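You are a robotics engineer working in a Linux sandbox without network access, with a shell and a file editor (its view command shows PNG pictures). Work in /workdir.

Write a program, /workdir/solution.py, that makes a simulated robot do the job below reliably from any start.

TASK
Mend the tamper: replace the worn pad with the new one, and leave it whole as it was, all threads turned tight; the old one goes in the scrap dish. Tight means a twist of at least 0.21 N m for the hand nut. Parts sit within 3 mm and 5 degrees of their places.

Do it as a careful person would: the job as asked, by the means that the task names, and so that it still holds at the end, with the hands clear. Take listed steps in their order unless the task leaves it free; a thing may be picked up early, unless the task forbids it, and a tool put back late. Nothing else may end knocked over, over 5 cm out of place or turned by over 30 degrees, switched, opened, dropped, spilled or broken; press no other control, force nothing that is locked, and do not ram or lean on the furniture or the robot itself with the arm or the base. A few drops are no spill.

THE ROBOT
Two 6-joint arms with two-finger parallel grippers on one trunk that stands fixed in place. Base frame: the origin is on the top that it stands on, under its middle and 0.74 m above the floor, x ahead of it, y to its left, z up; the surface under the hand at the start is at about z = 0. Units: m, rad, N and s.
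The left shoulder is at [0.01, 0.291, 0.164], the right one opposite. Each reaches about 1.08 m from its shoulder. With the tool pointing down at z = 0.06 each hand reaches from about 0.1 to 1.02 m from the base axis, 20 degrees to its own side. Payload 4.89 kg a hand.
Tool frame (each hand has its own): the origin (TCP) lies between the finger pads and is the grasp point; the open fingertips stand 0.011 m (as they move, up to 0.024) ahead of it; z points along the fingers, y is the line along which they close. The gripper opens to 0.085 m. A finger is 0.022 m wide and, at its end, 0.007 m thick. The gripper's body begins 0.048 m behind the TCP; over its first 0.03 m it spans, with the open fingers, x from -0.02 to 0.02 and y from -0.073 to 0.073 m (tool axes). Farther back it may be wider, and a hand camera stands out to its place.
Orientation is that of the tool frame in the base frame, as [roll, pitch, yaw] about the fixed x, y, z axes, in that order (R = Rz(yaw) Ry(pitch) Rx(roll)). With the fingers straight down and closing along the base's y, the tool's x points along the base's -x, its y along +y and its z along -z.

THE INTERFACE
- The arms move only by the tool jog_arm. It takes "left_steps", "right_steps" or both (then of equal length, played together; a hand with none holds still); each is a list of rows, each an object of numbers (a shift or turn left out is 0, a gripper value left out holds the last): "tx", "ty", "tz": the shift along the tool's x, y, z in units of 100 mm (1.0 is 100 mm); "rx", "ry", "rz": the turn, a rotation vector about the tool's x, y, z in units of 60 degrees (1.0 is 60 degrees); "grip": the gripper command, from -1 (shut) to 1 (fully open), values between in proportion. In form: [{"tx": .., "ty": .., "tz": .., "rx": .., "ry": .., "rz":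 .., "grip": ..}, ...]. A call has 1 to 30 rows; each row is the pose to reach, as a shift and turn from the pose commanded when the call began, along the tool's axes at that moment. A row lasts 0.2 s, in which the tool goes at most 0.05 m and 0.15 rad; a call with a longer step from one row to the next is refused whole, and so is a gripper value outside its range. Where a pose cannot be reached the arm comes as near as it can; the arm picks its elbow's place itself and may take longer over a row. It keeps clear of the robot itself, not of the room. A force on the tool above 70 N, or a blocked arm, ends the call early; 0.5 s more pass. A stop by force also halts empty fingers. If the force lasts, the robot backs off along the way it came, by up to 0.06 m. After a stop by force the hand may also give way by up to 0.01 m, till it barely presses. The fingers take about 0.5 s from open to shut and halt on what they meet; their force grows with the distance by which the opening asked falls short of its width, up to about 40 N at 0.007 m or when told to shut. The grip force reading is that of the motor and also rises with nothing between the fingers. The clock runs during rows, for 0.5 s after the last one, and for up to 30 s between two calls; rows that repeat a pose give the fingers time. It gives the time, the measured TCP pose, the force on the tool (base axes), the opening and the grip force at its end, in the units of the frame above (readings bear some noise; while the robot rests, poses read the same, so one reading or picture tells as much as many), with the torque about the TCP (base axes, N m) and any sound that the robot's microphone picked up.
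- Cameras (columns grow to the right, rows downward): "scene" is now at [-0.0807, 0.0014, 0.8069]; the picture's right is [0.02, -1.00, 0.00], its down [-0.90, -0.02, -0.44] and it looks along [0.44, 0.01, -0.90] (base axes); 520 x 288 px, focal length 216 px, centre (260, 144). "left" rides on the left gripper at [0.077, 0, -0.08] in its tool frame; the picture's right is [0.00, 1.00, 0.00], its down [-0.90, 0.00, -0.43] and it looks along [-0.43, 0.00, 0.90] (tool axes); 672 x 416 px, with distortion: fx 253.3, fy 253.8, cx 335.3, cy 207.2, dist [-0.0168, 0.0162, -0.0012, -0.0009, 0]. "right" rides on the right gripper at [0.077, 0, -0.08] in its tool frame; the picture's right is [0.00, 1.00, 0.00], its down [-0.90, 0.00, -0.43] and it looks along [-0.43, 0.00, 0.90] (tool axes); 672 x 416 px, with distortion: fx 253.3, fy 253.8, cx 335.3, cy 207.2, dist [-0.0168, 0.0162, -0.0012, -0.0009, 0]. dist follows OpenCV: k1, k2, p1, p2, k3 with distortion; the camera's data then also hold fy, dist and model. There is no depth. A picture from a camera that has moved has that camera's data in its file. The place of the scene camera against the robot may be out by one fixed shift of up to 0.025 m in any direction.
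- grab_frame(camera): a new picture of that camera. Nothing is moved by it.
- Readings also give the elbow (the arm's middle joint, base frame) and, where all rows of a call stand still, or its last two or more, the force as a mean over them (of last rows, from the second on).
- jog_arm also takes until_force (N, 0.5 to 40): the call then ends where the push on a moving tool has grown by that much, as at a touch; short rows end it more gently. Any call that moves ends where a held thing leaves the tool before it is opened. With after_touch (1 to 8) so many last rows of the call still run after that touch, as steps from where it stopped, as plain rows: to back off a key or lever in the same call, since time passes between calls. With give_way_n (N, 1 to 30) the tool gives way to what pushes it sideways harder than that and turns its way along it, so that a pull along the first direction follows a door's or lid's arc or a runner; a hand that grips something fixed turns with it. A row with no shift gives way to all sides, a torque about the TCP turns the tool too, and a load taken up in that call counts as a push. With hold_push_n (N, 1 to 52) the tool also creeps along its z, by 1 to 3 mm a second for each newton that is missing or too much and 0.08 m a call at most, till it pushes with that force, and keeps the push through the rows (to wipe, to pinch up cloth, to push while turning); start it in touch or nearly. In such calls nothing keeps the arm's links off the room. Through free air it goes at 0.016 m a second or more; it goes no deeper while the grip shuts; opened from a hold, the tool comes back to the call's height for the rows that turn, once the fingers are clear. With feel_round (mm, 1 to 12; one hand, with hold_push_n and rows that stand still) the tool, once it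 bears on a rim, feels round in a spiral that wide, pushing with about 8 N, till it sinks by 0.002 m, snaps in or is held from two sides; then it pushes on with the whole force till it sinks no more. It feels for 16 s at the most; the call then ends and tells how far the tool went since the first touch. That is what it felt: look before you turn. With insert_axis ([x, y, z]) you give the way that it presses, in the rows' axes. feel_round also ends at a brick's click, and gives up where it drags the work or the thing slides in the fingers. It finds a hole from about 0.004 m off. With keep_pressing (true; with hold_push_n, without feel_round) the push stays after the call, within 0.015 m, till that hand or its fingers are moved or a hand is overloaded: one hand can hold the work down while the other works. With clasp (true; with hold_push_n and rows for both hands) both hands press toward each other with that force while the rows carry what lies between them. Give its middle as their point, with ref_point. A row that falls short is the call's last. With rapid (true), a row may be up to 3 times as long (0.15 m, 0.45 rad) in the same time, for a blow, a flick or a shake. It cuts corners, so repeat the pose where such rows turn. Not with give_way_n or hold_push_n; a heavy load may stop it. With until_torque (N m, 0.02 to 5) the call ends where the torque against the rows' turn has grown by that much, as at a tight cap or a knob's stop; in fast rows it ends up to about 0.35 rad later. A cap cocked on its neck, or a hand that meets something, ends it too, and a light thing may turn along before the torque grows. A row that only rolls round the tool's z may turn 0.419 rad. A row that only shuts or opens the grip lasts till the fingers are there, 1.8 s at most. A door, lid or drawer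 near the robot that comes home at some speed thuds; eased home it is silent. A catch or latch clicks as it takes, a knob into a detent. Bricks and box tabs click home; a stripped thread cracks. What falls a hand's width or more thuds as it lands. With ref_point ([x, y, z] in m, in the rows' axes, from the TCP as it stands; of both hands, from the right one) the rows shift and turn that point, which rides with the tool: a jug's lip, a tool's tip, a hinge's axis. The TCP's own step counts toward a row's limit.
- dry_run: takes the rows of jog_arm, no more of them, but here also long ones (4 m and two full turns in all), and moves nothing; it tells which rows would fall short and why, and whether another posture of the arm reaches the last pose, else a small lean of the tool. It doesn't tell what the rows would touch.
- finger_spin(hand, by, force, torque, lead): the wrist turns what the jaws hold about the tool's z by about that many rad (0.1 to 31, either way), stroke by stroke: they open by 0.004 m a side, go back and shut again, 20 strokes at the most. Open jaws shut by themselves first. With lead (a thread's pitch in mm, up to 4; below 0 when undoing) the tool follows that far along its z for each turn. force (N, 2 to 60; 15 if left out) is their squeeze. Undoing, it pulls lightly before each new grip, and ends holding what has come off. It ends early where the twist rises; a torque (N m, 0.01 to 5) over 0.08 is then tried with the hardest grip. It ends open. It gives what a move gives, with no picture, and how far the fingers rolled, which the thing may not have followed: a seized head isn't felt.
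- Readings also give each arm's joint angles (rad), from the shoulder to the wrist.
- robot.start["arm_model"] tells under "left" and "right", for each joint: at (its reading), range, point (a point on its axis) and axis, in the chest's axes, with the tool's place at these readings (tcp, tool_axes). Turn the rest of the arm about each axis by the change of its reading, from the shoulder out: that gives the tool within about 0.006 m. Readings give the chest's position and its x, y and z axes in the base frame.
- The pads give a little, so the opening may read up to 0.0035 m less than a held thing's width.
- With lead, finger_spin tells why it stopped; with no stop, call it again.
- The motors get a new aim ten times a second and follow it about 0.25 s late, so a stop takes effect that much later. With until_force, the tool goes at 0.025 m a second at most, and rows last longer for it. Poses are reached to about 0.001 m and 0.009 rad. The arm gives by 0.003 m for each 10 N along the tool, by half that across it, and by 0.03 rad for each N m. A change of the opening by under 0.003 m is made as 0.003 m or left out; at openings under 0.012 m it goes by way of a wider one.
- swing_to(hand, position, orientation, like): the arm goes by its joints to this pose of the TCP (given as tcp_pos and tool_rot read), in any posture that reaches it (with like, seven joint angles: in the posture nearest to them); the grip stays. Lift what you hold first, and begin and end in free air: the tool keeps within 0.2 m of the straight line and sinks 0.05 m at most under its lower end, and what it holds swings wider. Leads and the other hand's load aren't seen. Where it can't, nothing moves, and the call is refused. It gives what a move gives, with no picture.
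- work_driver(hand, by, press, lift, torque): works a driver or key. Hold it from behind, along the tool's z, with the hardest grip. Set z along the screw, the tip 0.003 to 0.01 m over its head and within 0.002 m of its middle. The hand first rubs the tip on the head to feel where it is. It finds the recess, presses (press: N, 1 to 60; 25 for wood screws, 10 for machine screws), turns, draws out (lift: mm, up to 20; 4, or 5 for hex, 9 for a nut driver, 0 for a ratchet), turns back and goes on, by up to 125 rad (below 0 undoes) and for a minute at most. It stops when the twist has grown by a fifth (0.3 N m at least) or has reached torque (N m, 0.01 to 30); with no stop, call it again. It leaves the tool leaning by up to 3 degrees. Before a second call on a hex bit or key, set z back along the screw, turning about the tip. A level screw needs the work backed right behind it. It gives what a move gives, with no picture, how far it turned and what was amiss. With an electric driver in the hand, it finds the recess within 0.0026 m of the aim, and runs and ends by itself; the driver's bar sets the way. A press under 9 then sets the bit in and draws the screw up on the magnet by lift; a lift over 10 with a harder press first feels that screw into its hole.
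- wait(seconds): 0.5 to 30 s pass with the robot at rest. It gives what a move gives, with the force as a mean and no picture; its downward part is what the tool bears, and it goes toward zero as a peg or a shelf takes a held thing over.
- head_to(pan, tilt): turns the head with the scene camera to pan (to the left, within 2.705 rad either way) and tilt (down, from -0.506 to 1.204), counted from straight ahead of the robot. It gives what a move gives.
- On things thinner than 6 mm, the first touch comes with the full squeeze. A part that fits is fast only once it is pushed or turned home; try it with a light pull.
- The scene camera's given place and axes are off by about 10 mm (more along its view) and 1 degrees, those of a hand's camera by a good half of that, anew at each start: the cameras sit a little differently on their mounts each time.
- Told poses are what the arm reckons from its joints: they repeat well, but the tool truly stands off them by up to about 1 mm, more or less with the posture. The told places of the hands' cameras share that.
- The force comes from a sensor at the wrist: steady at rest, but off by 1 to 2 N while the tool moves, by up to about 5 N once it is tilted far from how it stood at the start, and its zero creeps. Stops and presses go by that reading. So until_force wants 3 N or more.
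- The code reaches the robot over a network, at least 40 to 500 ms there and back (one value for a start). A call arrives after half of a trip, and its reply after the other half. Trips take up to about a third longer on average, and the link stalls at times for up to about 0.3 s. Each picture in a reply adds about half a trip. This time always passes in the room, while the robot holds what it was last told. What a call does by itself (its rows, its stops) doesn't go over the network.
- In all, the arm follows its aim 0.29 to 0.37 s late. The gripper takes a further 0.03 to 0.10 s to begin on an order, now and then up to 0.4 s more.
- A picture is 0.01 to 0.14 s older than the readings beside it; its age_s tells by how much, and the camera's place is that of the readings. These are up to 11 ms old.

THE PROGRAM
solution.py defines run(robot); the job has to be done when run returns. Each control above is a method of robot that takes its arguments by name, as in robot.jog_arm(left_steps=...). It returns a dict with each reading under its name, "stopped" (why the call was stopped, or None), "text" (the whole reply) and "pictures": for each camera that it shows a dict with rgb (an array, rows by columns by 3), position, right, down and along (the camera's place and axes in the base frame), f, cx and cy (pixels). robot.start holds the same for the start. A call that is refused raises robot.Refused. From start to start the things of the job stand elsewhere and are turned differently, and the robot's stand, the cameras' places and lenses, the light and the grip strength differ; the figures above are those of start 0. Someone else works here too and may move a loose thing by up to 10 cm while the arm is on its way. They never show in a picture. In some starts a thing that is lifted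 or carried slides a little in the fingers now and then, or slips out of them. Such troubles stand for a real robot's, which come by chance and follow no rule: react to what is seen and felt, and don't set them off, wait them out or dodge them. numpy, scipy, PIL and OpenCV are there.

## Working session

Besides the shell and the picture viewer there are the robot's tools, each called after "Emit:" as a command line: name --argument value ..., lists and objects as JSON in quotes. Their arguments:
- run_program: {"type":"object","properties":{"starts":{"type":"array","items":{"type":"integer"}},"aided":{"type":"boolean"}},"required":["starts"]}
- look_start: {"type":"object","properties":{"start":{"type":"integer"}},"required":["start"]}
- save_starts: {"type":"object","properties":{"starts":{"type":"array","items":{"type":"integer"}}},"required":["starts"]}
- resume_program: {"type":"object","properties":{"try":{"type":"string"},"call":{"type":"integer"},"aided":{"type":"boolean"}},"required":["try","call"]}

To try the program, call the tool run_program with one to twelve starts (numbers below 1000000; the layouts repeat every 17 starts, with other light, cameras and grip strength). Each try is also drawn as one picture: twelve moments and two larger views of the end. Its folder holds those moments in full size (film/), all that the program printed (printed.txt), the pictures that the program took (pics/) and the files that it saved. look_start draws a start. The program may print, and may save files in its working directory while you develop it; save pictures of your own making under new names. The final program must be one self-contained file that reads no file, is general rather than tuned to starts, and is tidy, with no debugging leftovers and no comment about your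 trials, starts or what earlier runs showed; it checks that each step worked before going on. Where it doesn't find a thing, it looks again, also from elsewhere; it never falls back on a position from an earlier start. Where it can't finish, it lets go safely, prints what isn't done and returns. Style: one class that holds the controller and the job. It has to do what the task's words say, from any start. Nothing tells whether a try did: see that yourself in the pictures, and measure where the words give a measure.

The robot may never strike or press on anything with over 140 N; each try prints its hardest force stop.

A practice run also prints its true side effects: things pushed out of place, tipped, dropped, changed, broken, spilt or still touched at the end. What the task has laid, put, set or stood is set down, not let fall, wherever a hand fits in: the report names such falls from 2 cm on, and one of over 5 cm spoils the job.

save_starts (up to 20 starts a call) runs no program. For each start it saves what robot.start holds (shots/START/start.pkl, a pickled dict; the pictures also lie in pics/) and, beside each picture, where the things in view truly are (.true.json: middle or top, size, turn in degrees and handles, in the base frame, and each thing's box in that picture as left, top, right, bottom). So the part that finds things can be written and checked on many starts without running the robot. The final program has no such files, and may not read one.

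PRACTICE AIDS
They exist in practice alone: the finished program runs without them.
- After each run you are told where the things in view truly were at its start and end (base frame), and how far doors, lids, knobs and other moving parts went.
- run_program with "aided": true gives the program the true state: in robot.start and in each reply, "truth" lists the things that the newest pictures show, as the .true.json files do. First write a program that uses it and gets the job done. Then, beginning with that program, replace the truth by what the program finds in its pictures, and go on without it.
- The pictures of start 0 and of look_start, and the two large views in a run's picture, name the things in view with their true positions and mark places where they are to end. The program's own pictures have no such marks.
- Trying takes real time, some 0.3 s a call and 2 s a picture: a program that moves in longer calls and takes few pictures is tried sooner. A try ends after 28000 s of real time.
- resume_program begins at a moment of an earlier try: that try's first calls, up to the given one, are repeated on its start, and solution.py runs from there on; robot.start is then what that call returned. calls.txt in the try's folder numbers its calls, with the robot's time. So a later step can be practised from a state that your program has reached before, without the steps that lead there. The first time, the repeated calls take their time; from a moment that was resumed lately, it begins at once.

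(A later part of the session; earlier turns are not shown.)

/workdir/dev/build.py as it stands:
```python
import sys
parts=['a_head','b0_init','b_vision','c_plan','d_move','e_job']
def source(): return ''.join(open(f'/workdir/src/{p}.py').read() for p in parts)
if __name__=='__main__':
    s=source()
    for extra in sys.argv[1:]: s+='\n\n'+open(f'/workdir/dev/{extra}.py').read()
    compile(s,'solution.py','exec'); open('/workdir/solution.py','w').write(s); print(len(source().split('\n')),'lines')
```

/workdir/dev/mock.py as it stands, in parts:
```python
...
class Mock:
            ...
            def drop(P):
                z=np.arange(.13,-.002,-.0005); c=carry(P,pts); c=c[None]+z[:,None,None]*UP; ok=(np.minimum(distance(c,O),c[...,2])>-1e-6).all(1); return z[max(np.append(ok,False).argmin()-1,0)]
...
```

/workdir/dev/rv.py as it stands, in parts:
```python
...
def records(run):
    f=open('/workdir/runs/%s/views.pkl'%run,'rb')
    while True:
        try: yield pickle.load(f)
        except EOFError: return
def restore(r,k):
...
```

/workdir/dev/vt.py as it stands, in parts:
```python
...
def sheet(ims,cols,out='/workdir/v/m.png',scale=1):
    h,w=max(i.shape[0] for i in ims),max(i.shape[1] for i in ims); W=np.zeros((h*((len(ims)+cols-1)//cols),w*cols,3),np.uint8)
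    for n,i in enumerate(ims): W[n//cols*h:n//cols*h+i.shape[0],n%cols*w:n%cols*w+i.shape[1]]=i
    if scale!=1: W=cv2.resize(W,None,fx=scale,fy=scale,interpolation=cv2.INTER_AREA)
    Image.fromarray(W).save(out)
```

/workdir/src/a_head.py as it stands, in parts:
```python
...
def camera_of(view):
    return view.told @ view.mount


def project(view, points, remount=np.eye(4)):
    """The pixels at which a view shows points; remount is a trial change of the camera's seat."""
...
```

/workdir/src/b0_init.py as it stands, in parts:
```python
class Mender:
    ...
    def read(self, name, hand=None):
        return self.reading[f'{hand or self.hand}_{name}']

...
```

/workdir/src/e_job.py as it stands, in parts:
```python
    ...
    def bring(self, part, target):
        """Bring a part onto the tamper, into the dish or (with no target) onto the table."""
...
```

Emit:
run_program --starts '[61,53,57,59,60,62,63,65,66,68,69,70]' --aided true

```text
start 61: the program ran to its end; ended at 993 s after 416 calls; force stops 0; side effects: th worn was dropped, not set down; picture: runs/016_start61/film.png
truly, at the start (base frame, m): setting plate middle [0.389, 0.162, 0.059], turned -80.0 degrees; pad middle [0.374, 0.245, 0.046], turned -80.0 degrees; pad middle [0.384, 0.189, 0.046], turned -80.0 degrees; pad middle [0.188, 0.074, 0.031], turned -142.0 degrees; pad middle [0.403, 0.079, 0.046], turned -80.0 degrees; guide bar middle [0.389, 0.162, 0.058], turned -80.0 degrees; top bar middle [0.389, 0.162, 0.095], turned -80.0 degrees; spacer middle [0.412, 0.029, 0.076], turned -80.0 degrees; hand nut middle [0.366, 0.295, 0.11], turned -80.0 degrees; hand nut middle [0.412, 0.029, 0.11], turned -80.0 degrees; worn pad middle [0.393, 0.134, 0.046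], turned -80.0 degrees; scrap dish top [0.193, -0.201, 0.004], turned -58.0 degrees; tamper leaflet middle [0.592, 0.122, 0.133], turned -95.0 degrees
truly, at the end (base frame, m): setting plate middle [0.388, 0.162, 0.059], turned -80.0 degrees; pad middle [0.374, 0.245, 0.046], turned -80.0 degrees; pad middle [0.384, 0.189, 0.046], turned -80.0 degrees; pad middle [0.188, 0.074, 0.031], turned -142.0 degrees; pad middle [0.402, 0.079, 0.046], turned -80.0 degrees; guide bar middle [0.432, -0.263, 0.006], turned -140.0 degrees; top bar middle [0.284, 0.098, 0.007], turned -80.0 degrees; spacer middle [0.14, 0.121, 0.012], turned -80.0 degrees; spacer middle [0.332, -0.12, 0.012], turned -110.0 degrees; hand nut middle [0.19, 0.169, 0.009], turned -161.0 degrees; hand nut middle [0.407, -0.072, 0.009], turned -62.0 degrees; worn pad middle [0.315, 0.157, 0.016], turned -172.0 degrees; scrap dish top [0.193, -0.201, 0.004], turned -58.0 degrees
Stopped: the fingers did not close on the worn pad. Not done: put the worn pad in the scrap dish, fit the new pad, build the tamper up.
t=993 8 setbacks

start 53: the program ran to its end; ended at 1215 s after 430 calls; force stops 0; side effects: th worn was dropped, not set down; picture: runs/016_start53/film.png
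truly, at the start (base frame, m): setting plate middle [0.278, 0.047, 0.059], turned -106.0 degrees; pad middle [0.301, 0.127, 0.046], turned -106.0 degrees; pad middle [0.286, 0.073, 0.046], turned -106.0 degrees; pad middle [0.27, 0.348, 0.031], turned 84.0 degrees; pad middle [0.255, -0.034, 0.046], turned -106.0 degrees; guide bar middle [0.278, 0.047, 0.058], turned -106.0 degrees; top bar middle [0.278, 0.047, 0.095], turned -106.0 degrees; hand nut middle [0.314, 0.176, 0.11], turned -106.0 degrees; hand nut middle [0.241, -0.083, 0.11], turned -106.0 degrees; worn pad middle [0.27, 0.02, 0.046], turned -106.0 degrees; scrap dish top [0.281, -0.226, 0.004], turned -101.0 degrees; tamper leaflet middle [0.528, 0.144, 0.133], turned -93.0 degrees; scrap dish middle [0.281, -0.226, 0.013], turned -101.0 degrees
truly, at the end (base frame, m): setting plate middle [0.278, 0.047, 0.059], turned -106.0 degrees; pad middle [0.3, 0.127, 0.046], turned -106.0 degrees; pad middle [0.285, 0.073, 0.046], turned -106.0 degrees; pad middle [0.27, 0.348, 0.031], turned 84.0 degrees; pad middle [0.255, -0.034, 0.046], turned -106.0 degrees; guide bar middle [0.358, 0.001, 0.006], turned -105.0 degrees; top bar middle [0.164, 0.096, 0.007], turned -106.0 degrees; spacer middle [0.38, 0.217, 0.012], turned -106.0 degrees; spacer middle [0.165, -0.145, 0.012], turned -106.0 degrees; hand nut middle [0.333, 0.264, 0.009], turned 21.0 degrees; hand nut middle [0.429, -0.144, 0.009], turned -87.0 degrees; worn pad middle [0.29, -0.109, 0.016], turned 138.0 degrees; scrap dish top [0.281, -0.226, 0.004], turned -101.0 degrees
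Stopped: the fingers did not close on the worn pad. Not done: put the worn pad in the scrap dish, fit the new pad, build the tamper up.
t=1215 8 setbacks

start 57: the program ran to its end; ended at 1387 s after 474 calls; force stops 0; side effects: th worn was dropped, not set down; picture: runs/016_start57/film.png
truly, at the start (base frame, m): setting plate middle [0.278, 0.18, 0.059], turned -55.0 degrees; pad middle [0.23, 0.249, 0.046], turned -55.0 degrees; pad middle [0.262, 0.203, 0.046], turned -55.0 degrees; pad middle [0.2, 0.447, 0.031], turned 5.0 degrees; pad middle [0.326, 0.111, 0.046], turned -55.0 degrees; guide bar middle [0.278, 0.18, 0.058], turned -55.0 degrees; top bar middle [0.278, 0.18, 0.095], turned -55.0 degrees; hand nut middle [0.201, 0.291, 0.11], turned -55.0 degrees; hand nut middle [0.355, 0.069, 0.11], turned -55.0 degrees; worn pad middle [0.294, 0.157, 0.046], turned -55.0 degrees; scrap dish top [0.121, -0.188, 0.004], turned -105.0 degrees; tamper leaflet middle [0.585, 0.047, 0.133], turned -94.0 degrees
truly, at the end (base frame, m): setting plate middle [0.278, 0.18, 0.059], turned -55.0 degrees; pad middle [0.23, 0.249, 0.046], turned -55.0 degrees; pad middle [0.262, 0.203, 0.046], turned -55.0 degrees; pad middle [0.2, 0.447, 0.031], turned 5.0 degrees; pad middle [0.326, 0.111, 0.046], turned -55.0 degrees; guide bar middle [0.356, 0.264, 0.006], turned -55.0 degrees; top bar middle [0.188, 0.097, 0.007], turned -55.0 degrees; spacer middle [0.308, -0.119, 0.012], turned -115.0 degrees; spacer middle [0.187, -0.048, 0.012], turned -55.0 degrees; hand nut middle [0.38, -0.049, 0.009], turned -26.0 degrees; hand nut middle [0.398, -0.018, 0.012], turned 164.0 degrees; worn pad middle [0.302, 0.068, 0.026], turned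 -71.0 degrees; scrap dish top [0.121, -0.188, 0.004], turned -105.0 degrees
Stopped: no way to grip the worn pad. Not done: put the worn pad in the scrap dish, fit the new pad, build the tamper up.
t=1387 9 setbacks

start 59: the program ran to its end; ended at 1447 s after 701 calls; force stops 0; side effects: none; picture: runs/016_start59/film.png
truly, at the start (base frame, m): setting plate middle [0.262, 0.09, 0.059], turned -163.0 degrees; guide bar middle [0.262, 0.09, 0.058], turned -163.0 degrees; top bar middle [0.262, 0.09, 0.095], turned -163.0 degrees; spacer middle [0.391, 0.13, 0.076], turned -163.0 degrees; hand nut middle [0.391, 0.13, 0.11], turned -163.0 degrees; hand nut middle [0.133, 0.051, 0.11], turned -163.0 degrees; scrap dish top [0.223, -0.179, 0.004], turned -114.0 degrees; tamper leaflet middle [0.603, 0.14, 0.133], turned -81.0 degrees; guide bushes carton middle [0.695, 0.57, 0.03], turned -86.0 degrees
truly, at the end (base frame, m): setting plate middle [0.262, 0.09, 0.059], turned -163.0 degrees; pad middle [0.235, 0.082, 0.046], turned -96.0 degrees; pad middle [0.181, 0.065, 0.046], turned -163.0 degrees; guide bar middle [0.261, 0.09, 0.058], turned -163.0 degrees; top bar middle [0.261, 0.09, 0.095], turned -163.0 degrees; spacer middle [0.391, 0.129, 0.076], turned 168.0 degrees; spacer middle [0.133, 0.05, 0.076], turned -159.0 degrees; hand nut middle [0.391, 0.129, 0.11], turned -152.0 degrees; hand nut middle [0.133, 0.05, 0.11], turned -117.0 degrees; worn pad middle [0.218, -0.178, 0.035], turned 154.0 degrees; scrap dish top [0.224, -0.179, 0.004], turned -114.0 degrees
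The tamper is mended.
t=1446 6 setbacks

start 60: the program ran to its end; ended at 2936 s after 980 calls; force stops 0; side effects: none; picture: runs/016_start60/film.png
truly, at the start (base frame, m): setting plate middle [0.249, -0.04, 0.059], turned -26.0 degrees; pad middle [0.305, 0.108, 0.031], turned 91.0 degrees; pad middle [0.325, -0.076, 0.046], turned -26.0 degrees; guide bar middle [0.249, -0.04, 0.058], turned -26.0 degrees; top bar middle [0.249, -0.04, 0.095], turned -26.0 degrees; hand nut middle [0.128, 0.018, 0.11], turned -26.0 degrees; hand nut middle [0.371, -0.098, 0.11], turned -26.0 degrees; worn pad middle [0.275, -0.052, 0.046], turned -26.0 degrees; scrap dish top [0.251, -0.349, 0.004], turned -94.0 degrees; tamper leaflet middle [0.601, -0.151, 0.133], turned -109.0 degrees
truly, at the end (base frame, m): setting plate middle [0.249, -0.041, 0.059], turned -25.0 degrees; pad middle [0.173, -0.005, 0.046], turned -25.0 degrees; pad middle [0.224, -0.029, 0.046], turned -25.0 degrees; pad middle [0.299, 0.177, 0.022], turned -110.0 degrees; pad middle [0.274, -0.052, 0.046], turned 153.0 degrees; guide bar middle [0.248, -0.04, 0.058], turned -25.0 degrees; top bar middle [0.237, -0.168, 0.007], turned -25.0 degrees; spacer middle [0.311, 0.219, 0.012], turned -4.0 degrees; spacer middle [0.465, -0.141, 0.011], turned -108.0 degrees; hand nut middle [0.237, 0.165, 0.009], turned 3.0 degrees; hand nut middle [0.475, -0.171, 0.009], turned 138.0 degrees; worn pad middle [0.251, -0.349, 0.035], turned -43.0 degrees; scrap dish top [0.251, -0.349, 0.004], turned -94.0 degrees
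Stopped: no way to grip the spacer. Not done: build the tamper up.
t=2936 16 setbacks

start 62: the program ran to its end; ended at 2728 s after 529 calls; force stops 0; side effects: none; picture: runs/016_start62/film.png
truly, at the start (base frame, m): setting plate middle [0.259, 0.113, 0.059], turned -112.0 degrees; pad middle [0.27, 0.139, 0.046], turned -112.0 degrees; pad middle [0.247, 0.326, 0.031], turned -111.0 degrees; pad middle [0.228, 0.035, 0.046], turned -112.0 degrees; guide bar middle [0.259, 0.113, 0.058], turned -112.0 degrees; top bar middle [0.259, 0.113, 0.095], turned -112.0 degrees; hand nut middle [0.31, 0.238, 0.11], turned -112.0 degrees; hand nut middle [0.208, -0.012, 0.11], turned -112.0 degrees; worn pad middle [0.249, 0.087, 0.046], turned -112.0 degrees; scrap dish top [0.206, -0.167, 0.004], turned -97.0 degrees; guide bushes carton middle [0.645, 0.62, 0.03], turned -86.0 degrees; tamper leaflet middle [0.571, 0.161, 0.133], turned -93.0 degrees
truly, at the end (base frame, m): setting plate middle [0.259, 0.113, 0.059], turned -112.0 degrees; pad middle [0.291, 0.191, 0.046], turned -112.0 degrees; pad middle [0.27, 0.139, 0.046], turned -112.0 degrees; pad middle [0.247, 0.326, 0.031], turned -111.0 degrees; pad middle [0.228, 0.035, 0.046], turned -112.0 degrees; guide bar middle [0.259, 0.113, 0.058], turned -112.0 degrees; top bar middle [0.259, 0.113, 0.095], turned -112.0 degrees; spacer middle [0.31, 0.238, 0.076], turned -112.0 degrees; hand nut middle [0.392, -0.005, 0.015], turned 148.0 degrees; hand nut middle [0.208, -0.012, 0.11], turned -112.0 degrees; worn pad middle [0.249, 0.087, 0.046], turned -112.0 degrees; scrap dish top [0.206, -0.167, 0.004], turned -97.0 degrees
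Stopped: the fingers did not close on the hand nut. Not done: take the tamper apart, put the worn pad in the scrap dish, fit the new pad, build the tamper up.
t=2728 8 setbacks

start 63: the program ran to its end; ended at 742 s after 400 calls; force stops 0; side effects: th worn was dropped, not set down; picture: runs/016_start63/film.png
truly, at the start (base frame, m): setting plate middle [0.402, 0.114, 0.059], turned -73.0 degrees; pad middle [0.378, 0.195, 0.046], turned -73.0 degrees; pad middle [0.394, 0.141, 0.046], turned -73.0 degrees; pad middle [0.244, 0.389, 0.031], turned -34.0 degrees; pad middle [0.426, 0.034, 0.046], turned -73.0 degrees; guide bar middle [0.402, 0.114, 0.058], turned -73.0 degrees; top bar middle [0.402, 0.114, 0.095], turned -73.0 degrees; hand nut middle [0.364, 0.244, 0.11], turned -73.0 degrees; hand nut middle [0.441, -0.015, 0.11], turned -73.0 degrees; worn pad middle [0.41, 0.087, 0.046], turned -73.0 degrees; scrap dish top [0.217, 0.155, 0.004], turned 92.0 degrees; tamper leaflet middle [0.624, 0.203, 0.133], turned -87.0 degrees; scrap dish middle [0.217, 0.155, 0.013], turned 92.0 degrees
truly, at the end (base frame, m): setting plate middle [0.402, 0.114, 0.059], turned -73.0 degrees; pad middle [0.378, 0.195, 0.046], turned -73.0 degrees; pad middle [0.394, 0.141, 0.046], turned -73.0 degrees; pad middle [0.244, 0.389, 0.031], turned -34.0 degrees; pad middle [0.426, 0.034, 0.046], turned -73.0 degrees; guide bar middle [0.547, -0.265, 0.006], turned -103.0 degrees; top bar middle [0.308, -0.144, 0.007], turned -73.0 degrees; spacer middle [0.308, 0.145, 0.012], turned 16.0 degrees; spacer middle [0.427, -0.145, 0.012], turned -51.0 degrees; hand nut middle [0.189, 0.0, 0.009], turned 54.0 degrees; hand nut middle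 [0.5, -0.096, 0.009], turned 23.0 degrees; worn pad middle [0.269, 0.085, 0.016], turned -59.0 degrees; scrap dish top [0.199, 0.152, 0.004], turned 78.0 degrees
Stopped: the fingers did not close on the worn pad. Not done: put the worn pad in the scrap dish, fit the new pad, build the tamper up.
t=742 9 setbacks

start 65: the program ran to its end; ended at 1266 s after 464 calls; force stops 0; side effects: th worn was dropped, not set down; picture: runs/016_start65/film.png
truly, at the start (base frame, m): setting plate middle [0.229, 0.066, 0.059], turned -74.0 degrees; pad middle [0.206, 0.147, 0.046], turned -74.0 degrees; pad middle [0.221, 0.093, 0.046], turned -74.0 degrees; pad middle [0.421, 0.253, 0.031], turned -118.0 degrees; pad middle [0.252, -0.015, 0.046], turned -74.0 degrees; guide bar middle [0.229, 0.066, 0.058], turned -74.0 degrees; top bar middle [0.229, 0.066, 0.095], turned -74.0 degrees; hand nut middle [0.192, 0.196, 0.11], turned -74.0 degrees; hand nut middle [0.266, -0.064, 0.11], turned -74.0 degrees; worn pad middle [0.236, 0.039, 0.046], turned -74.0 degrees; scrap dish top [0.349, -0.208, 0.004], turned -119.0 degrees; tamper leaflet middle [0.622, 0.151, 0.133], turned -82.0 degrees; scrap dish middle [0.349, -0.208, 0.013], turned -119.0 degrees; guide bushes carton middle [0.695, 0.57, 0.03], turned -86.0 degrees
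truly, at the end (base frame, m): setting plate middle [0.229, 0.066, 0.059], turned -74.0 degrees; pad middle [0.206, 0.147, 0.046], turned -74.0 degrees; pad middle [0.221, 0.093, 0.046], turned -74.0 degrees; pad middle [0.421, 0.253, 0.031], turned -118.0 degrees; pad middle [0.251, -0.015, 0.046], turned -74.0 degrees; guide bar middle [0.165, -0.121, 0.006], turned -74.0 degrees; top bar middle [0.332, 0.12, 0.007], turned -74.0 degrees; spacer middle [0.116, 0.12, 0.012], turned -74.0 degrees; spacer middle [0.261, -0.144, 0.012], turned -105.0 degrees; hand nut middle [0.428, 0.121, 0.009], turned 175.0 degrees; hand nut middle [0.427, -0.096, 0.009], turned 3.0 degrees; worn pad middle [0.222, 0.027, 0.032], turned 90.0 degrees; scrap dish top [0.349, -0.208, 0.004], turned -119.0 degrees
Stopped: the fingers did not close on the worn pad. Not done: put the worn pad in the scrap dish, fit the new pad, build the tamper up.
t=1266 9 setbacks

start 66: the program ran to its end; ended at 1770 s after 581 calls; force stops 0; side effects: none; picture: runs/016_start66/film.png
truly, at the start (base frame, m): setting plate middle [0.263, 0.018, 0.059], turned -130.0 degrees; pad middle [0.317, 0.082, 0.046], turned -130.0 degrees; pad middle [0.281, 0.039, 0.046], turned -130.0 degrees; pad middle [0.271, 0.246, 0.031], turned -53.0 degrees; pad middle [0.208, -0.046, 0.046], turned -130.0 degrees; guide bar middle [0.263, 0.018, 0.058], turned -130.0 degrees; top bar middle [0.263, 0.018, 0.095], turned -130.0 degrees; spacer middle [0.35, 0.12, 0.076], turned -130.0 degrees; hand nut middle [0.35, 0.12, 0.11], turned -130.0 degrees; hand nut middle [0.175, -0.085, 0.11], turned -130.0 degrees; worn pad middle [0.244, -0.004, 0.046], turned -130.0 degrees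; scrap dish top [0.238, -0.269, 0.004], turned -79.0 degrees; tamper leaflet middle [0.576, 0.036, 0.133], turned -106.0 degrees
truly, at the end (base frame, m): 
Stopped: the fingers did not close on the new pad. Not done: fit the new pad, build the tamper up.
t=1770 11 setbacks

start 68: the program ran to its end; ended at 1147 s after 490 calls; force stops 0; side effects: th worn was dropped, not set down; picture: runs/016_start68/film.png
truly, at the start (base frame, m): setting plate middle [0.267, 0.028, 0.059], turned -120.0 degrees; pad middle [0.309, 0.1, 0.046], turned -120.0 degrees; pad middle [0.281, 0.052, 0.046], turned -120.0 degrees; pad middle [0.138, 0.306, 0.031], turned 80.0 degrees; pad middle [0.226, -0.045, 0.046], turned -120.0 degrees; guide bar middle [0.267, 0.028, 0.058], turned -120.0 degrees; top bar middle [0.267, 0.028, 0.095], turned -120.0 degrees; spacer middle [0.334, 0.145, 0.076], turned -120.0 degrees; hand nut middle [0.334, 0.145, 0.11], turned -120.0 degrees; hand nut middle [0.2, -0.09, 0.11], turned -120.0 degrees; worn pad middle [0.254, 0.003, 0.046], turned -120.0 degrees; scrap dish top [0.259, -0.265, 0.004], turned -112.0 degrees; tamper leaflet middle [0.562, 0.147, 0.133], turned -104.0 degrees
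truly, at the end (base frame, m): setting plate middle [0.267, 0.028, 0.059], turned -120.0 degrees; pad middle [0.309, 0.101, 0.046], turned -120.0 degrees; pad middle [0.281, 0.052, 0.046], turned -120.0 degrees; pad middle [0.138, 0.306, 0.031], turned 80.0 degrees; pad middle [0.225, -0.044, 0.046], turned -118.0 degrees; guide bar middle [0.377, -0.033, 0.006], turned -108.0 degrees; top bar middle [0.189, 0.143, 0.007], turned -117.0 degrees; spacer middle [0.333, 0.24, 0.012], turned -120.0 degrees; spacer middle [0.116, -0.145, 0.012], turned -120.0 degrees; hand nut middle [0.404, 0.216, 0.009], turned 153.0 degrees; hand nut middle [0.382, -0.12, 0.009], turned -73.0 degrees; worn pad middle [0.321, -0.044, 0.016], turned -20.0 degrees; scrap dish top [0.259, -0.265, 0.004], turned -112.0 degrees
Stopped: no way to grip the worn pad. Not done: put the worn pad in the scrap dish, fit the new pad, build the tamper up.
t=1146 12 setbacks

start 69: the program ran to its end; ended at 730 s after 400 calls; force stops 0; side effects: none; picture: runs/016_start69/film.png
truly, at the start (base frame, m): setting plate middle [0.267, 0.038, 0.059], turned -67.0 degrees; pad middle [0.233, 0.115, 0.046], turned -67.0 degrees; pad middle [0.255, 0.063, 0.046], turned -67.0 degrees; pad middle [0.31, 0.251, 0.031], turned 33.0 degrees; pad middle [0.3, -0.04, 0.046], turned -67.0 degrees; guide bar middle [0.267, 0.038, 0.058], turned -67.0 degrees; top bar middle [0.267, 0.038, 0.095], turned -67.0 degrees; spacer middle [0.32, -0.086, 0.076], turned -67.0 degrees; hand nut middle [0.213, 0.161, 0.11], turned -67.0 degrees; hand nut middle [0.32, -0.086, 0.11], turned -67.0 degrees; worn pad middle [0.278, 0.012, 0.046], turned -67.0 degrees; scrap dish top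 [0.357, -0.246, 0.004], turned -89.0 degrees; tamper leaflet middle [0.541, 0.189, 0.133], turned -92.0 degrees; scrap dish middle [0.357, -0.246, 0.013], turned -89.0 degrees
truly, at the end (base frame, m): setting plate middle [0.267, 0.038, 0.059], turned -66.0 degrees; pad middle [0.233, 0.115, 0.046], turned -66.0 degrees; pad middle [0.255, 0.063, 0.046], turned -66.0 degrees; pad middle [0.31, 0.252, 0.031], turned 34.0 degrees; pad middle [0.3, -0.039, 0.046], turned -66.0 degrees; guide bar middle [0.267, 0.038, 0.058], turned -66.0 degrees; top bar middle [0.21, -0.016, 0.007], turned -65.0 degrees; spacer middle [0.213, 0.161, 0.076], turned -66.0 degrees; spacer middle [0.321, -0.086, 0.076], turned -66.0 degrees; hand nut middle [0.355, 0.336, 0.009], turned -152.0 degrees; hand nut middle [0.523, -0.048, 0.009], turned 61.0 degrees; worn pad middle [0.278, 0.012, 0.046], turned -66.0 degrees; scrap dish top [0.357, -0.246, 0.004], turned -89.0 degrees
Stopped: no way to grip the top bar. Not done: take the tamper apart, put the worn pad in the scrap dish, fit the new pad, build the tamper up.
t=730 10 setbacks

start 70: the program ran to its end; ended at 663 s after 379 calls; force stops 1, the hardest at 70 N; side effects: none; picture: runs/016_start70/film.png
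truly, at the start (base frame, m): setting plate middle [0.278, 0.047, 0.059], turned -106.0 degrees; pad middle [0.301, 0.127, 0.046], turned -106.0 degrees; pad middle [0.286, 0.073, 0.046], turned -106.0 degrees; pad middle [0.27, 0.348, 0.031], turned 84.0 degrees; pad middle [0.255, -0.034, 0.046], turned -106.0 degrees; guide bar middle [0.278, 0.047, 0.058], turned -106.0 degrees; top bar middle [0.278, 0.047, 0.095], turned -106.0 degrees; hand nut middle [0.314, 0.176, 0.11], turned -106.0 degrees; hand nut middle [0.241, -0.083, 0.11], turned -106.0 degrees; worn pad middle [0.27, 0.02, 0.046], turned -106.0 degrees; scrap dish top [0.281, -0.226, 0.004], turned -101.0 degrees; tamper leaflet middle [0.528, 0.144, 0.133], turned -93.0 degrees; scrap dish middle [0.281, -0.226, 0.013], turned -101.0 degrees
truly, at the end (base frame, m): setting plate middle [0.278, 0.046, 0.059], turned -106.0 degrees; pad middle [0.301, 0.127, 0.046], turned -106.0 degrees; pad middle [0.285, 0.073, 0.046], turned -106.0 degrees; pad middle [0.27, 0.348, 0.031], turned 84.0 degrees; pad middle [0.255, -0.034, 0.046], turned -106.0 degrees; guide bar middle [0.278, 0.047, 0.058], turned -106.0 degrees; top bar middle [0.164, 0.072, 0.007], turned -106.0 degrees; spacer middle [0.32, 0.229, 0.012], turned -124.0 degrees; hand nut middle [0.381, 0.265, 0.009], turned 27.0 degrees; hand nut middle [0.403, -0.119, 0.009], turned 180.0 degrees; worn pad middle [0.27, 0.019, 0.046], turned -106.0 degrees; scrap dish top [0.281, -0.226, 0.004], turned -101.0 degrees
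Stopped: the fingers met something on their way to the spacer. Not done: take the tamper apart, put the worn pad in the scrap dish, fit the new pad, build the tamper up.
t=663 11 setbacks
```

```bash
cd /workdir; cat > dev/drops.py <<'EOF'
import sys,glob,re
for f in sorted(glob.glob('/workdir/runs/%s_start*/log.txt'%sys.argv[1])):
    L=open(f).read().split('\n'); print('==',f.split('/')[-2])
    for i,l in enumerate(L):
        if 'slipped out' in l:
            name=re.search(r"the (.*) slipped",l)[1]; drop=[x for x in L[i-3:i] if 'DROP' in x]
            j=next((k for k in range(i,len(L)) if ' bring(' in L[k] and name not in L[k]),len(L))
            look=[re.search(name+r' d[^;]*',x) for x in L[i:j] if 'LOOK' in x]; look=[m[0] for m in look if m]
            errs=[re.search(r"Error\('(.*)'\)",x)[1].replace('the ','').replace(name,'P') for x in L[i+1:j] if '!!' in x and 'Error' in x]
            print(l.split()[0],drop[0].split('DROP')[1] if drop else 'REAL '+name,'|',look[:1],'| %.0f s'%(float((L[j] if j<len(L) else L[-2]).split()[0])-float(l.split()[0])),'|',[e[:22] for e in errs[:3]],len(errs))
EOF
python3 dev/drops.py 016
```

```text
== 016_start53
509.6  worn pad row 5 of 9 | [] | 700 s | ['fingers did not close ', 'fingers did not close ', 'fingers did not close '] 7
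== 016_start57
366.6  hand nut row 3 of 10 | ['hand nut d(53.0 -167.0 0.5) y0.0 t180'] | 59 s | [] 0
585.4  worn pad row 3 of 11 | ['worn pad d(-1.5 3.1 3.4) y0.0 t81'] | 794 s | ['no way to grip P', 'no way to grip P', 'no way to grip P'] 7
== 016_start59
514.2 REAL spacer | [] | 40 s | [] 0
620.9  worn pad row 2 of 8 | ['worn pad d(-0.5 5.4 2.8) y0.0 t19'] | 88 s | [] 0
739.6  new pad row 5 of 12 | ['new pad d(-34.4 164.4 0.5) y0.0 t0'] | 67 s | [] 0
825.5 REAL guide bar | ['guide bar d(0.4 0.5 0.0) y-0.0 t0'] | 48 s | [] 0
1039.9  hand nut row 18 of 23 | ['hand nut d(72.9 -78.1 3.5) y0.0 t40'] | 398 s | ['stopped in row 9 (righ'] 1
== 016_start60
701.4  worn pad row 2 of 9 | ['worn pad d(-0.2 -0.9 0.3) y0.0 t0'] | 51 s | [] 0
773.9  new pad row 4 of 7 | ['new pad d(68.6 195.6 -41.6) y0.0 t90'] | 1533 s | ['no way to grip P', 'no way to grip P', 'no way to grip P'] 6
2360.1 REAL spacer | ['spacer d(3.0 3.0 0.0) y0.0 t0'] | 572 s | ['no way to grip P', 'no way to grip P', 'no way to grip P'] 7
== 016_start61
571.8  worn pad row 1 of 11 | ['worn pad d(4.5 14.1 -20.7) y0.0 t111'] | 416 s | ['no way to grip P', 'fingers did not close ', 'fingers did not close '] 7
== 016_start62
221.2  hand nut row 7 of 10 | ['hand nut d(-10.3 67.8 6.5) y0.0 t90'] | 2502 s | ['fingers did not close ', 'no way to grip P', 'fingers did not close '] 7
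== 016_start63
349.7  top bar row 0 of 12 | [] | 68 s | [] 0
534.7  worn pad row 1 of 7 | ['worn pad d(52.6 -68.8 -14.5) y0.0 t111'] | 202 s | ['fingers did not close ', 'fingers did not close ', 'fingers did not close '] 7
== 016_start65
467.0  spacer row 8 of 10 | ['spacer d(4.0 6.1 0.0) y0.0 t0'] | 35 s | [] 0
562.0  worn pad row 1 of 8 | ['worn pad d(-20.9 -8.1 -20.0) y0.0 t106'] | 699 s | ['no way to grip P', 'no way to grip P', 'fingers did not close '] 7
== 016_start66
362.5  spacer row 6 of 8 | [] | 82 s | [] 0
463.4  guide bar row 1 of 4 | ['guide bar d(-0.7 -0.7 0.0) y0.5 t180'] | 44 s | [] 0
529.1  worn pad row 4 of 8 | [] | 45 s | [] 0
595.4  new pad row 6 of 9 | [] | 1170 s | ['no way to grip P', 'no way to grip P', 'fingers did not close '] 7
== 016_start68
239.9  hand nut row 4 of 8 | ['hand nut d(6.1 7.0 0.5) y0.0 t0'] | 195 s | ['P slipped out of finge'] 1
382.3  hand nut row 4 of 6 | ['hand nut d(-45.8 8.0 0.5) y0.0 t0'] | 53 s | [] 0
455.1  top bar row 3 of 5 | ['top bar d(16.1 -17.3 -0.0) y3.0 t0'] | 49 s | [] 0
593.5  guide bar row 2 of 8 | ['guide bar d(13.7 14.5 0.0) y5.0 t180'] | 58 s | [] 0
675.3  worn pad row 1 of 8 | ['worn pad d(-3.6 2.3 -12.3) y0.0 t111'] | 467 s | ['no way to grip P', 'fingers did not close ', 'fingers did not close '] 7
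== 016_start69
243.5  hand nut row 3 of 10 | ['hand nut d(57.7 80.6 0.5) y0.0 t0'] | 214 s | ['P touched too early on'] 1
474.9  top bar row 2 of 7 | [] | 250 s | ['no way to grip P', 'no way to grip P', 'no way to grip P'] 7
== 016_start70
211.1  hand nut row 5 of 8 | ['hand nut d(8.5 12.3 0.5) y0.0 t0'] | 214 s | ['P slipped out of finge'] 1
366.7  hand nut row 4 of 10 | ['hand nut d(28.7 23.2 0.5) y0.0 t0'] | 58 s | [] 0
438.0 REAL top bar | [] | 30 s | [] 0
486.0  spacer row 2 of 10 | ['spacer d(13.6 -35.4 0.0) y0.0 t0'] | 172 s | ['fingers met something ', 'fingers met something ', 'fingers met something '] 7
```

```bash
cd /workdir; cat dev/rv.py dev/vt.py dev/t15.py; for s in 53 61 63 65 68 57 60 66; do echo == $s; awk '/DROP (worn|new) pad/{f=1} f' runs/016_start$s/log.txt | grep LOOK | grep -E "pad d" | awk 'NR%4==1' | head -6 | cut -c1-150; done
```

```text
"""replay of recorded views: rv.load('011_start17') -> list of (record, Mender with the state then, view)"""
import sys,os
os.environ['OMP_NUM_THREADS']='1'; os.environ['OPENBLAS_NUM_THREADS']='1'
exec(open('/workdir/dev/vt.py').read())
def records(run):
    f=open('/workdir/runs/%s/views.pkl'%run,'rb')
    while True:
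        try: yield pickle.load(f)
        except EOFError: return
def restore(r,k):
    m=V(k); fresh=dict(vars(m)); st=r['state']
    for key in('mount','grey','calibrated','camera_to_tool','hand','grasp'): setattr(m,key,st[key])
    old=[st['tamper'],st['dish'],st['leaflet'],*st['parts']]
    for a,b in zip([m.tamper,m.dish,m.leaflet,*m.parts],old):
        a.pose,a.home,a.on_tamper=b.pose,b.home,b.on_tamper
        if b is st['held']: m.held=a
        if b.name=='worn pad': a.name=b.name; a.solids[0].colour,a.solids[1].colour=None,BROWN
    m.reading=r['reading']; m.robot.s=r['picture']
    return m,m.look()
"""offline vision test bench on real pictures, with the full source"""
import sys,pickle,time,numpy as np,cv2
sys.path.insert(0,'/workdir/dev')
from PIL import Image
import build
exec(compile(build.source(),'solution.py','exec'))
class Stub:
    class Refused(Exception): pass
    def __init__(self,k): self.start=pickle.load(open('/workdir/shots/%d/start.pkl'%(k%17),'rb'))
    def grab_frame(self,camera): return dict(pictures={camera:self.s})
class V(Mender):
    def __init__(self,k=0): super().__init__(Stub(k))
    def view(self,s):
        self.robot.s=s; self.hand=s['cam']; self.reading=s['read']
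        return self.look()
def truthpose(t,z=None): return frame(t['centre'][0],t['centre'][1],t['foot_top_z'][0] if z is None else z,yaw=np.radians(t['yaw']))
def draw(v,V_,things,balls=False,k=2):
    im=np.ascontiguousarray(cv2.resize((v.rgb*115).clip(0,255).astype(np.uint8),None,fx=k,fy=k,interpolation=cv2.INTER_CUBIC))
    t=V_.trace([x for x in things if x.pose is not None],v,0); p=project(v,t[:,:3]); ok=norm(p-t[:,3:5],axis=1)<1.1
    for q,o in zip(p,ok): cv2.circle(im,tuple(np.rint(((q+.5)*k-.5)*16).astype(int)),12,(0,255,0) if o else (255,0,255),-1,cv2.LINE_AA,4)
    if balls:
        B=gripper_balls(v.gap)
        for b in B[B[:,0]<.04]:
            c=carry(v.tool,b[None,:3])[0]; d=c-camera_of(v)[:3,3]; e1=np.cross(d,[.3,.5,.8]); e1/=norm(e1); e2=np.cross(d,e1); e2/=norm(e2)
            r=b[3]/np.sqrt(max(1-(b[3]/norm(d))**2,.05)); a=np.linspace(0,2*PI,40)[:,None]
            q=project(v,c+r*(np.cos(a)*e1+np.sin(a)*e2)); q=q[np.isfinite(q).all(1)].clip(-3000,3000)
            if len(q): cv2.polylines(im,[np.rint(q*k).astype(np.int32)],False,(0,255,255),1)
    return im[::-1,::-1]
def sheet(ims,cols,out='/workdir/v/m.png',scale=1):
    h,w=max(i.shape[0] for i in ims),max(i.shape[1] for i in ims); W=np.zeros((h*((len(ims)+cols-1)//cols),w*cols,3),np.uint8)
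    for n,i in enumerate(ims): W[n//cols*h:n//cols*h+i.shape[0],n%cols*w:n%cols*w+i.shape[1]]=i
    if scale!=1: W=cv2.resize(W,None,fx=scale,fy=scale,interpolation=cv2.INTER_AREA)
    Image.fromarray(W).save(out)
"""true-pose score against the best false candidate, per part, in recorded high views"""
exec(open('/workdir/dev/rv.py').read())
from collections import defaultdict
rng=np.random.default_rng(0); D=defaultdict(list); t0=time.time()
for k in map(int,sys.argv[1].split(',')):
    R=[r for r in records('012_start%d'%k) if len(r['state']['calibrated'])==2 and r['state']['held'] is None and r['reading'][r['state']['hand']+'_tcp_pos'][2]>.23]
    seen=defaultdict(int)
    for i in rng.permutation(len(R)):
        r=R[i]; m,v=restore(r,k)
        for p in m.parts+[m.dish]:
            if p.on_tamper is not None or p.pose is None or seen[p.name]>=int(sys.argv[2]) or norm(p.pose[:2,3]-v.tool[:2,3])>.16 or p.pose[2,3]>.001: continue
            T=[t for t in r['truth'] if t['name'].split()[-1]==p.name.split()[-1] and 'centre' in t and norm(np.array(t['centre'][:2])-p.pose[:2,3])<.005]
            if not T or m.in_sight(v,carry(p.pose,np.array([[0,0,.07]]))).mean()<1: continue
            seen[p.name]+=1; P=p.pose.copy(); true,false=0,0
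            others=[o for o in m.known() if o is not p and (p.width or o.on_tamper is None)]
            p.good_fit=0
            for h in m.guesses(p,[v],[0.0],others):
                if plausible(p,p.pose,others):
                    q=m.refine(p,[v],.012)
                    if not plausible(p,p.pose,others): continue
                    if norm(p.pose[:2,3]-P[:2,3])<.006 and upright(p): true=max(true,q)
                    elif norm(p.pose[:2,3]-P[:2,3])>.025: false=max(false,q-.1*(not upright(p)))
            p.pose=P; D[p.name].append((true,false,k))
for n,v in D.items():
    print(n,'true',*['%.2f'%a for a in sorted(a for a,_,_ in v)][:14],'| false',*['%.2f'%a for a in sorted((b for _,b,_ in v),reverse=True)][:8],'n',len(v))
print(time.time()-t0)
== 53
 514.8   LOOK 41 call 273 pad d(36.6 -74.3 -29.5) y0.0 t111; scrap dish d(-0.4 3.1 0.0) y0.4 t0
 580.0    LOOK 45 call 285 pad d(36.6 -74.3 -29.5) y0.0 t111; scrap dish d(-0.4 3.1 0.0) y0.4 t0
 706.6    LOOK 49 call 298 pad d(36.6 -74.3 -29.5) y0.0 t111
 764.5   LOOK 53 call 315 pad d(35.1 -74.1 -29.5) y0.0 t111; scrap dish d(-0.4 3.1 0.0) y0.4 t0
 800.6    LOOK 57 call 333 pad d(35.1 -74.1 -29.5) y0.0 t111; scrap dish d(-0.4 3.1 0.0) y0.4 t0
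 885.1    LOOK 61 call 348 pad d(35.1 -74.1 -29.5) y0.0 t111; scrap dish d(-0.4 3.1 0.0) y0.4 t0
== 61
 578.0   LOOK 41 call 275 guide bar d(4.0 1.0 0.0) y-0.0 t0; hand nut d(3.0 -0.0 0.5) y0.0 t0; pad d(-68.6 -30.7 -29.5) y0.0 t111
 610.8    LOOK 45 call 290 guide bar d(4.0 1.0 0.0) y-0.0 t0; hand nut d(3.0 -0.0 0.5) y0.0 t0; worn pad d(4.5 14.1 -20.7) y0.0 t111
 639.9    LOOK 49 call 304 guide bar d(4.0 1.0 0.0) y-0.0 t0; hand nut d(3.0 -0.0 0.5) y0.0 t0; pad d(-68.6 -30.7 -29.5) y0.0 t111
 745.8    LOOK 53 call 320 guide bar d(4.0 1.0 0.0) y-0.0 t0; hand nut d(3.0 -0.0 0.5) y0.0 t0; pad d(-68.6 -30.7 -29.5) y0.0 t111
 811.2    LOOK 57 call 336 guide bar d(4.0 1.0 0.0) y-0.0 t0; hand nut d(3.0 -0.0 0.5) y0.0 t0; worn pad d(1.5 9.2 -14.5) y0.0 t111
 876.4   LOOK 61 call 357 guide bar d(4.0 1.0 0.0) y-0.0 t0; hand nut d(3.0 -0.0 0.5) y0.0 t0; worn pad d(-2.9 37.1 -14.2) y0.0 t111
== 63
 539.5   LOOK 47 call 303 worn pad d(52.6 -68.8 -14.5) y0.0 t111; scrap dish d(-17.1 -2.4 0.0) y-13.7 t0; leaflet d(-2.4 2.7 0.0) y-0.3 t0
 586.3   LOOK 51 call 316 worn pad d(-25.6 -27.3 -12.6) y0.0 t111; scrap dish d(-17.1 -2.4 0.0) y-13.7 t0; leaflet d(-2.4 2.7 0.0) y-0.3 t0
 630.4   LOOK 55 call 343 worn pad d(-26.6 -28.4 -12.6) y0.0 t111; scrap dish d(-17.1 -2.4 0.0) y-13.7 t0; leaflet d(-2.4 2.7 0.0) y-0.3 t0
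 678.7   LOOK 59 call 368 worn pad d(-26.4 -28.2 -12.6) y0.0 t111; scrap dish d(-17.1 -2.4 0.0) y-13.7 t0; leaflet d(-2.4 2.7 0.0) y-0.3 t0
 723.6   LOOK 63 call 393 worn pad d(-26.2 -26.9 -12.6) y0.0 t111; scrap dish d(-17.1 -2.4 0.0) y-13.7 t0; leaflet d(-2.4 2.7 0.0) y-0.3 t0
== 65
 567.7   LOOK 43 call 298 pad d(-29.4 41.7 -13.5) y0.0 t106
 636.8    LOOK 47 call 310 pad d(-29.4 41.7 -13.5) y0.0 t106; leaflet d(-2.4 -2.6 0.0) y0.3 t0
 710.0    LOOK 51 call 324 pad d(-29.4 41.7 -13.5) y0.0 t106; leaflet d(-104.4 -16.6 23.0) y3.3 t19
 812.5    LOOK 55 call 339 worn pad d(-20.9 -8.1 -20.0) y0.0 t106; leaflet d(-48.4 -5.6 0.0) y3.3 t0
 885.8    LOOK 59 call 352 worn pad d(2.0 0.1 -1.2) y0.0 t106; leaflet d(-48.4 -5.6 0.0) y3.3 t0
 923.4    LOOK 63 call 368 pad d(-29.4 41.7 -13.5) y0.0 t106
== 68
 680.9   LOOK 55 call 361 guide bar d(21.0 -9.0 0.0) y7.5 t180; pad d(94.1 0.7 -29.5) y0.0 t111
 755.8   LOOK 59 call 376 guide bar d(21.0 -9.0 0.0) y7.5 t180; worn pad d(-3.6 2.3 -12.3) y0.0 t111; leaflet d(-3.8 1.7 0.0) y0.5 t0
 798.7    LOOK 63 call 388 guide bar d(21.0 -9.0 0.0) y7.5 t180; worn pad d(-1.4 -0.4 -1.4) y0.0 t111; leaflet d(-3.8 1.7 0.0) y0.5 t0
 874.2    LOOK 67 call 402 guide bar d(21.0 -9.0 0.0) y7.5 t180; worn pad d(-1.5 -0.2 -1.1) y0.0 t111; leaflet d(-3.8 1.7 0.0) y0.5 t0
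 937.9   LOOK 71 call 420 guide bar d(21.0 -9.0 0.0) y7.5 t180; worn pad d(30.0 24.6 -13.4) y0.0 t111; leaflet d(-3.8 1.7 0.0) y0.5 t0
 980.2   LOOK 75 call 444 guide bar d(21.0 -9.0 0.0) y7.5 t180; worn pad d(30.6 24.8 -13.4) y0.0 t111; leaflet d(-3.8 1.7 0.0) y0.5 t0
== 57
 591.0   LOOK 46 call 301 hand nut d(-27.1 -16.3 -2.8) y0.0 t40; pad d(-24.1 -41.8 -19.5) y0.0 t81
 661.6   LOOK 50 call 314 hand nut d(-27.1 -16.3 -2.8) y0.0 t40; pad d(-24.1 -41.8 -19.5) y0.0 t81; leaflet d(-3.3 -0.1 0.0) y0.2 t0
 705.5    LOOK 54 call 327 hand nut d(-27.1 -16.3 -2.8) y0.0 t40; worn pad d(-1.5 3.1 3.4) y0.0 t81; leaflet d(-3.3 -0.1 0.0) y0.2 t0
 752.7    LOOK 58 call 341 hand nut d(-27.1 -16.3 -2.8) y0.0 t40; worn pad d(-0.9 0.7 1.6) y0.0 t81; leaflet d(-3.3 -0.1 0.0) y0.2 t0
 814.2   LOOK 62 call 359 hand nut d(-27.1 -16.3 -2.8) y0.0 t40; pad d(-24.1 -41.8 -19.5) y0.0 t81; leaflet d(-3.3 -0.1 0.0) y0.2 t0
 871.4    LOOK 66 call 373 hand nut d(-27.1 -16.3 -2.8) y0.0 t40; worn pad d(0.4 3.3 4.0) y0.0 t81; leaflet d(-3.3 -0.1 0.0) y0.2 t0
== 60
 706.4   LOOK 41 call 440 hand nut d(1.0 -3.0 0.5) y0.0 t0; pad d(-39.2 -58.7 -14.5) y0.0 t0; leaflet d(-2.7 2.9 0.0) y0.1 t0
 741.0    LOOK 47 call 463 hand nut d(1.0 -3.0 0.5) y0.0 t0; *worn pad d(0.2 -1.0 0.2) y0.0 t0; leaflet d(-2.7 2.9 0.0) y0.1 t0
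 818.6    LOOK 54 call 497 pad d(75.4 205.0 -23.5) y0.0 t90; spacer d(3.0 3.0 0.0) y0.0 t0; hand nut d(1.0 -3.0 0.5) y0.0 t0; leaflet d(-2.7 2.9 0.0) 
 913.1   LOOK 58 call 511 new pad d(72.6 201.1 -41.6) y0.0 t90; spacer d(3.0 3.0 0.0) y0.0 t0; hand nut d(1.0 -3.0 0.5) y0.0 t0; leaflet d(-2.7 2.9 0.
 999.8    LOOK 62 call 526 new pad d(72.9 200.9 -41.6) y0.0 t90; spacer d(3.0 3.0 0.0) y0.0 t0; hand nut d(1.0 -3.0 0.5) y0.0 t0; leaflet d(-2.7 2.9 0
1081.8    LOOK 66 call 541 new pad d(68.7 195.1 -42.1) y0.0 t90; spacer d(3.0 3.0 0.0) y0.0 t0; hand nut d(1.0 -3.0 0.5) y0.0 t0; leaflet d(-2.7 2.9 0
== 66
```

```bash
cd /workdir; cat > dev/crop.py <<'EOF'
"""crop.py RUN_START:LOOK:name ... -> sheet of crops round the askew thing of that name"""
exec(open('/workdir/dev/rv.py').read())
ims=[]; cache_={}
for a in sys.argv[1:]:
    run,i,name=a.split(':'); k=int(run.split('start')[1])
    if run not in cache_: cache_[run]=list(records(run))
    r=cache_[run][int(i)]; m,v=restore(r,k)
    T=[t for t in r['truth'] or [] if name in t['name'] and 'centre' in t]
    if not T: print(a,'not in view'); continue
    t=max(T,key=lambda t:t['tilt']); c=project(v,np.array([t['centre']]))[0]; d=norm(camera_of(v)[:3,3]-t['centre']); h=int(.075*253/d)
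    im=cv2.getRectSubPix(np.asarray(r['picture']['rgb']),(2*h,2*h),tuple(map(float,c))); im=cv2.resize(im,(300,300),interpolation=cv2.INTER_CUBIC)[::-1,::-1].copy()
    cv2.putText(im,a[4:],(3,14),0,.45,(255,255,0)); ims.append(im); print(a,t['name'],t['centre'],t['yaw'],t['tilt'])
sheet(ims,4)
EOF
python3 dev/crop.py 016_start53:41:pad 016_start53:45:pad 016_start61:45:pad 016_start63:47:pad 016_start65:59:pad 016_start68:63:pad 016_start57:58:pad 016_start57:46:nut 016_start60:54:pad 016_start60:55:pad 016_start60:58:pad 016_start60:59:pad 016_start62:29:nut 016_start62:30:nut 016_start62:31:nut 016_start62:32:nut
```

```text
016_start53:41:pad worn pad [0.29, -0.109, 0.016] 138.0 111
016_start53:45:pad worn pad [0.29, -0.109, 0.016] 138.0 111
016_start61:45:pad worn pad [0.315, 0.157, 0.016] -172.0 111
016_start63:47:pad worn pad [0.269, 0.085, 0.016] -59.0 111
016_start65:59:pad worn pad [0.222, 0.027, 0.032] 90.0 106
016_start68:63:pad worn pad [0.321, -0.044, 0.016] -20.0 111
016_start57:58:pad worn pad [0.302, 0.068, 0.026] -71.0 81
016_start57:46:nut hand nut [0.398, -0.018, 0.012] 164.0 40
016_start60:54:pad pad [0.299, 0.177, 0.022] -110.0 90
016_start60:55:pad pad [0.299, 0.177, 0.022] -110.0 90
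016_start60:58:pad pad [0.299, 0.177, 0.022] -110.0 90
016_start60:59:pad pad [0.299, 0.177, 0.022] -110.0 90
016_start62:29:nut hand nut [0.392, -0.005, 0.015] 148.0 90
016_start62:30:nut hand nut [0.392, -0.005, 0.015] 148.0 90
016_start62:31:nut hand nut [0.392, -0.005, 0.015] 148.0 90
016_start62:32:nut hand nut [0.392, -0.005, 0.015] 148.0 90
```

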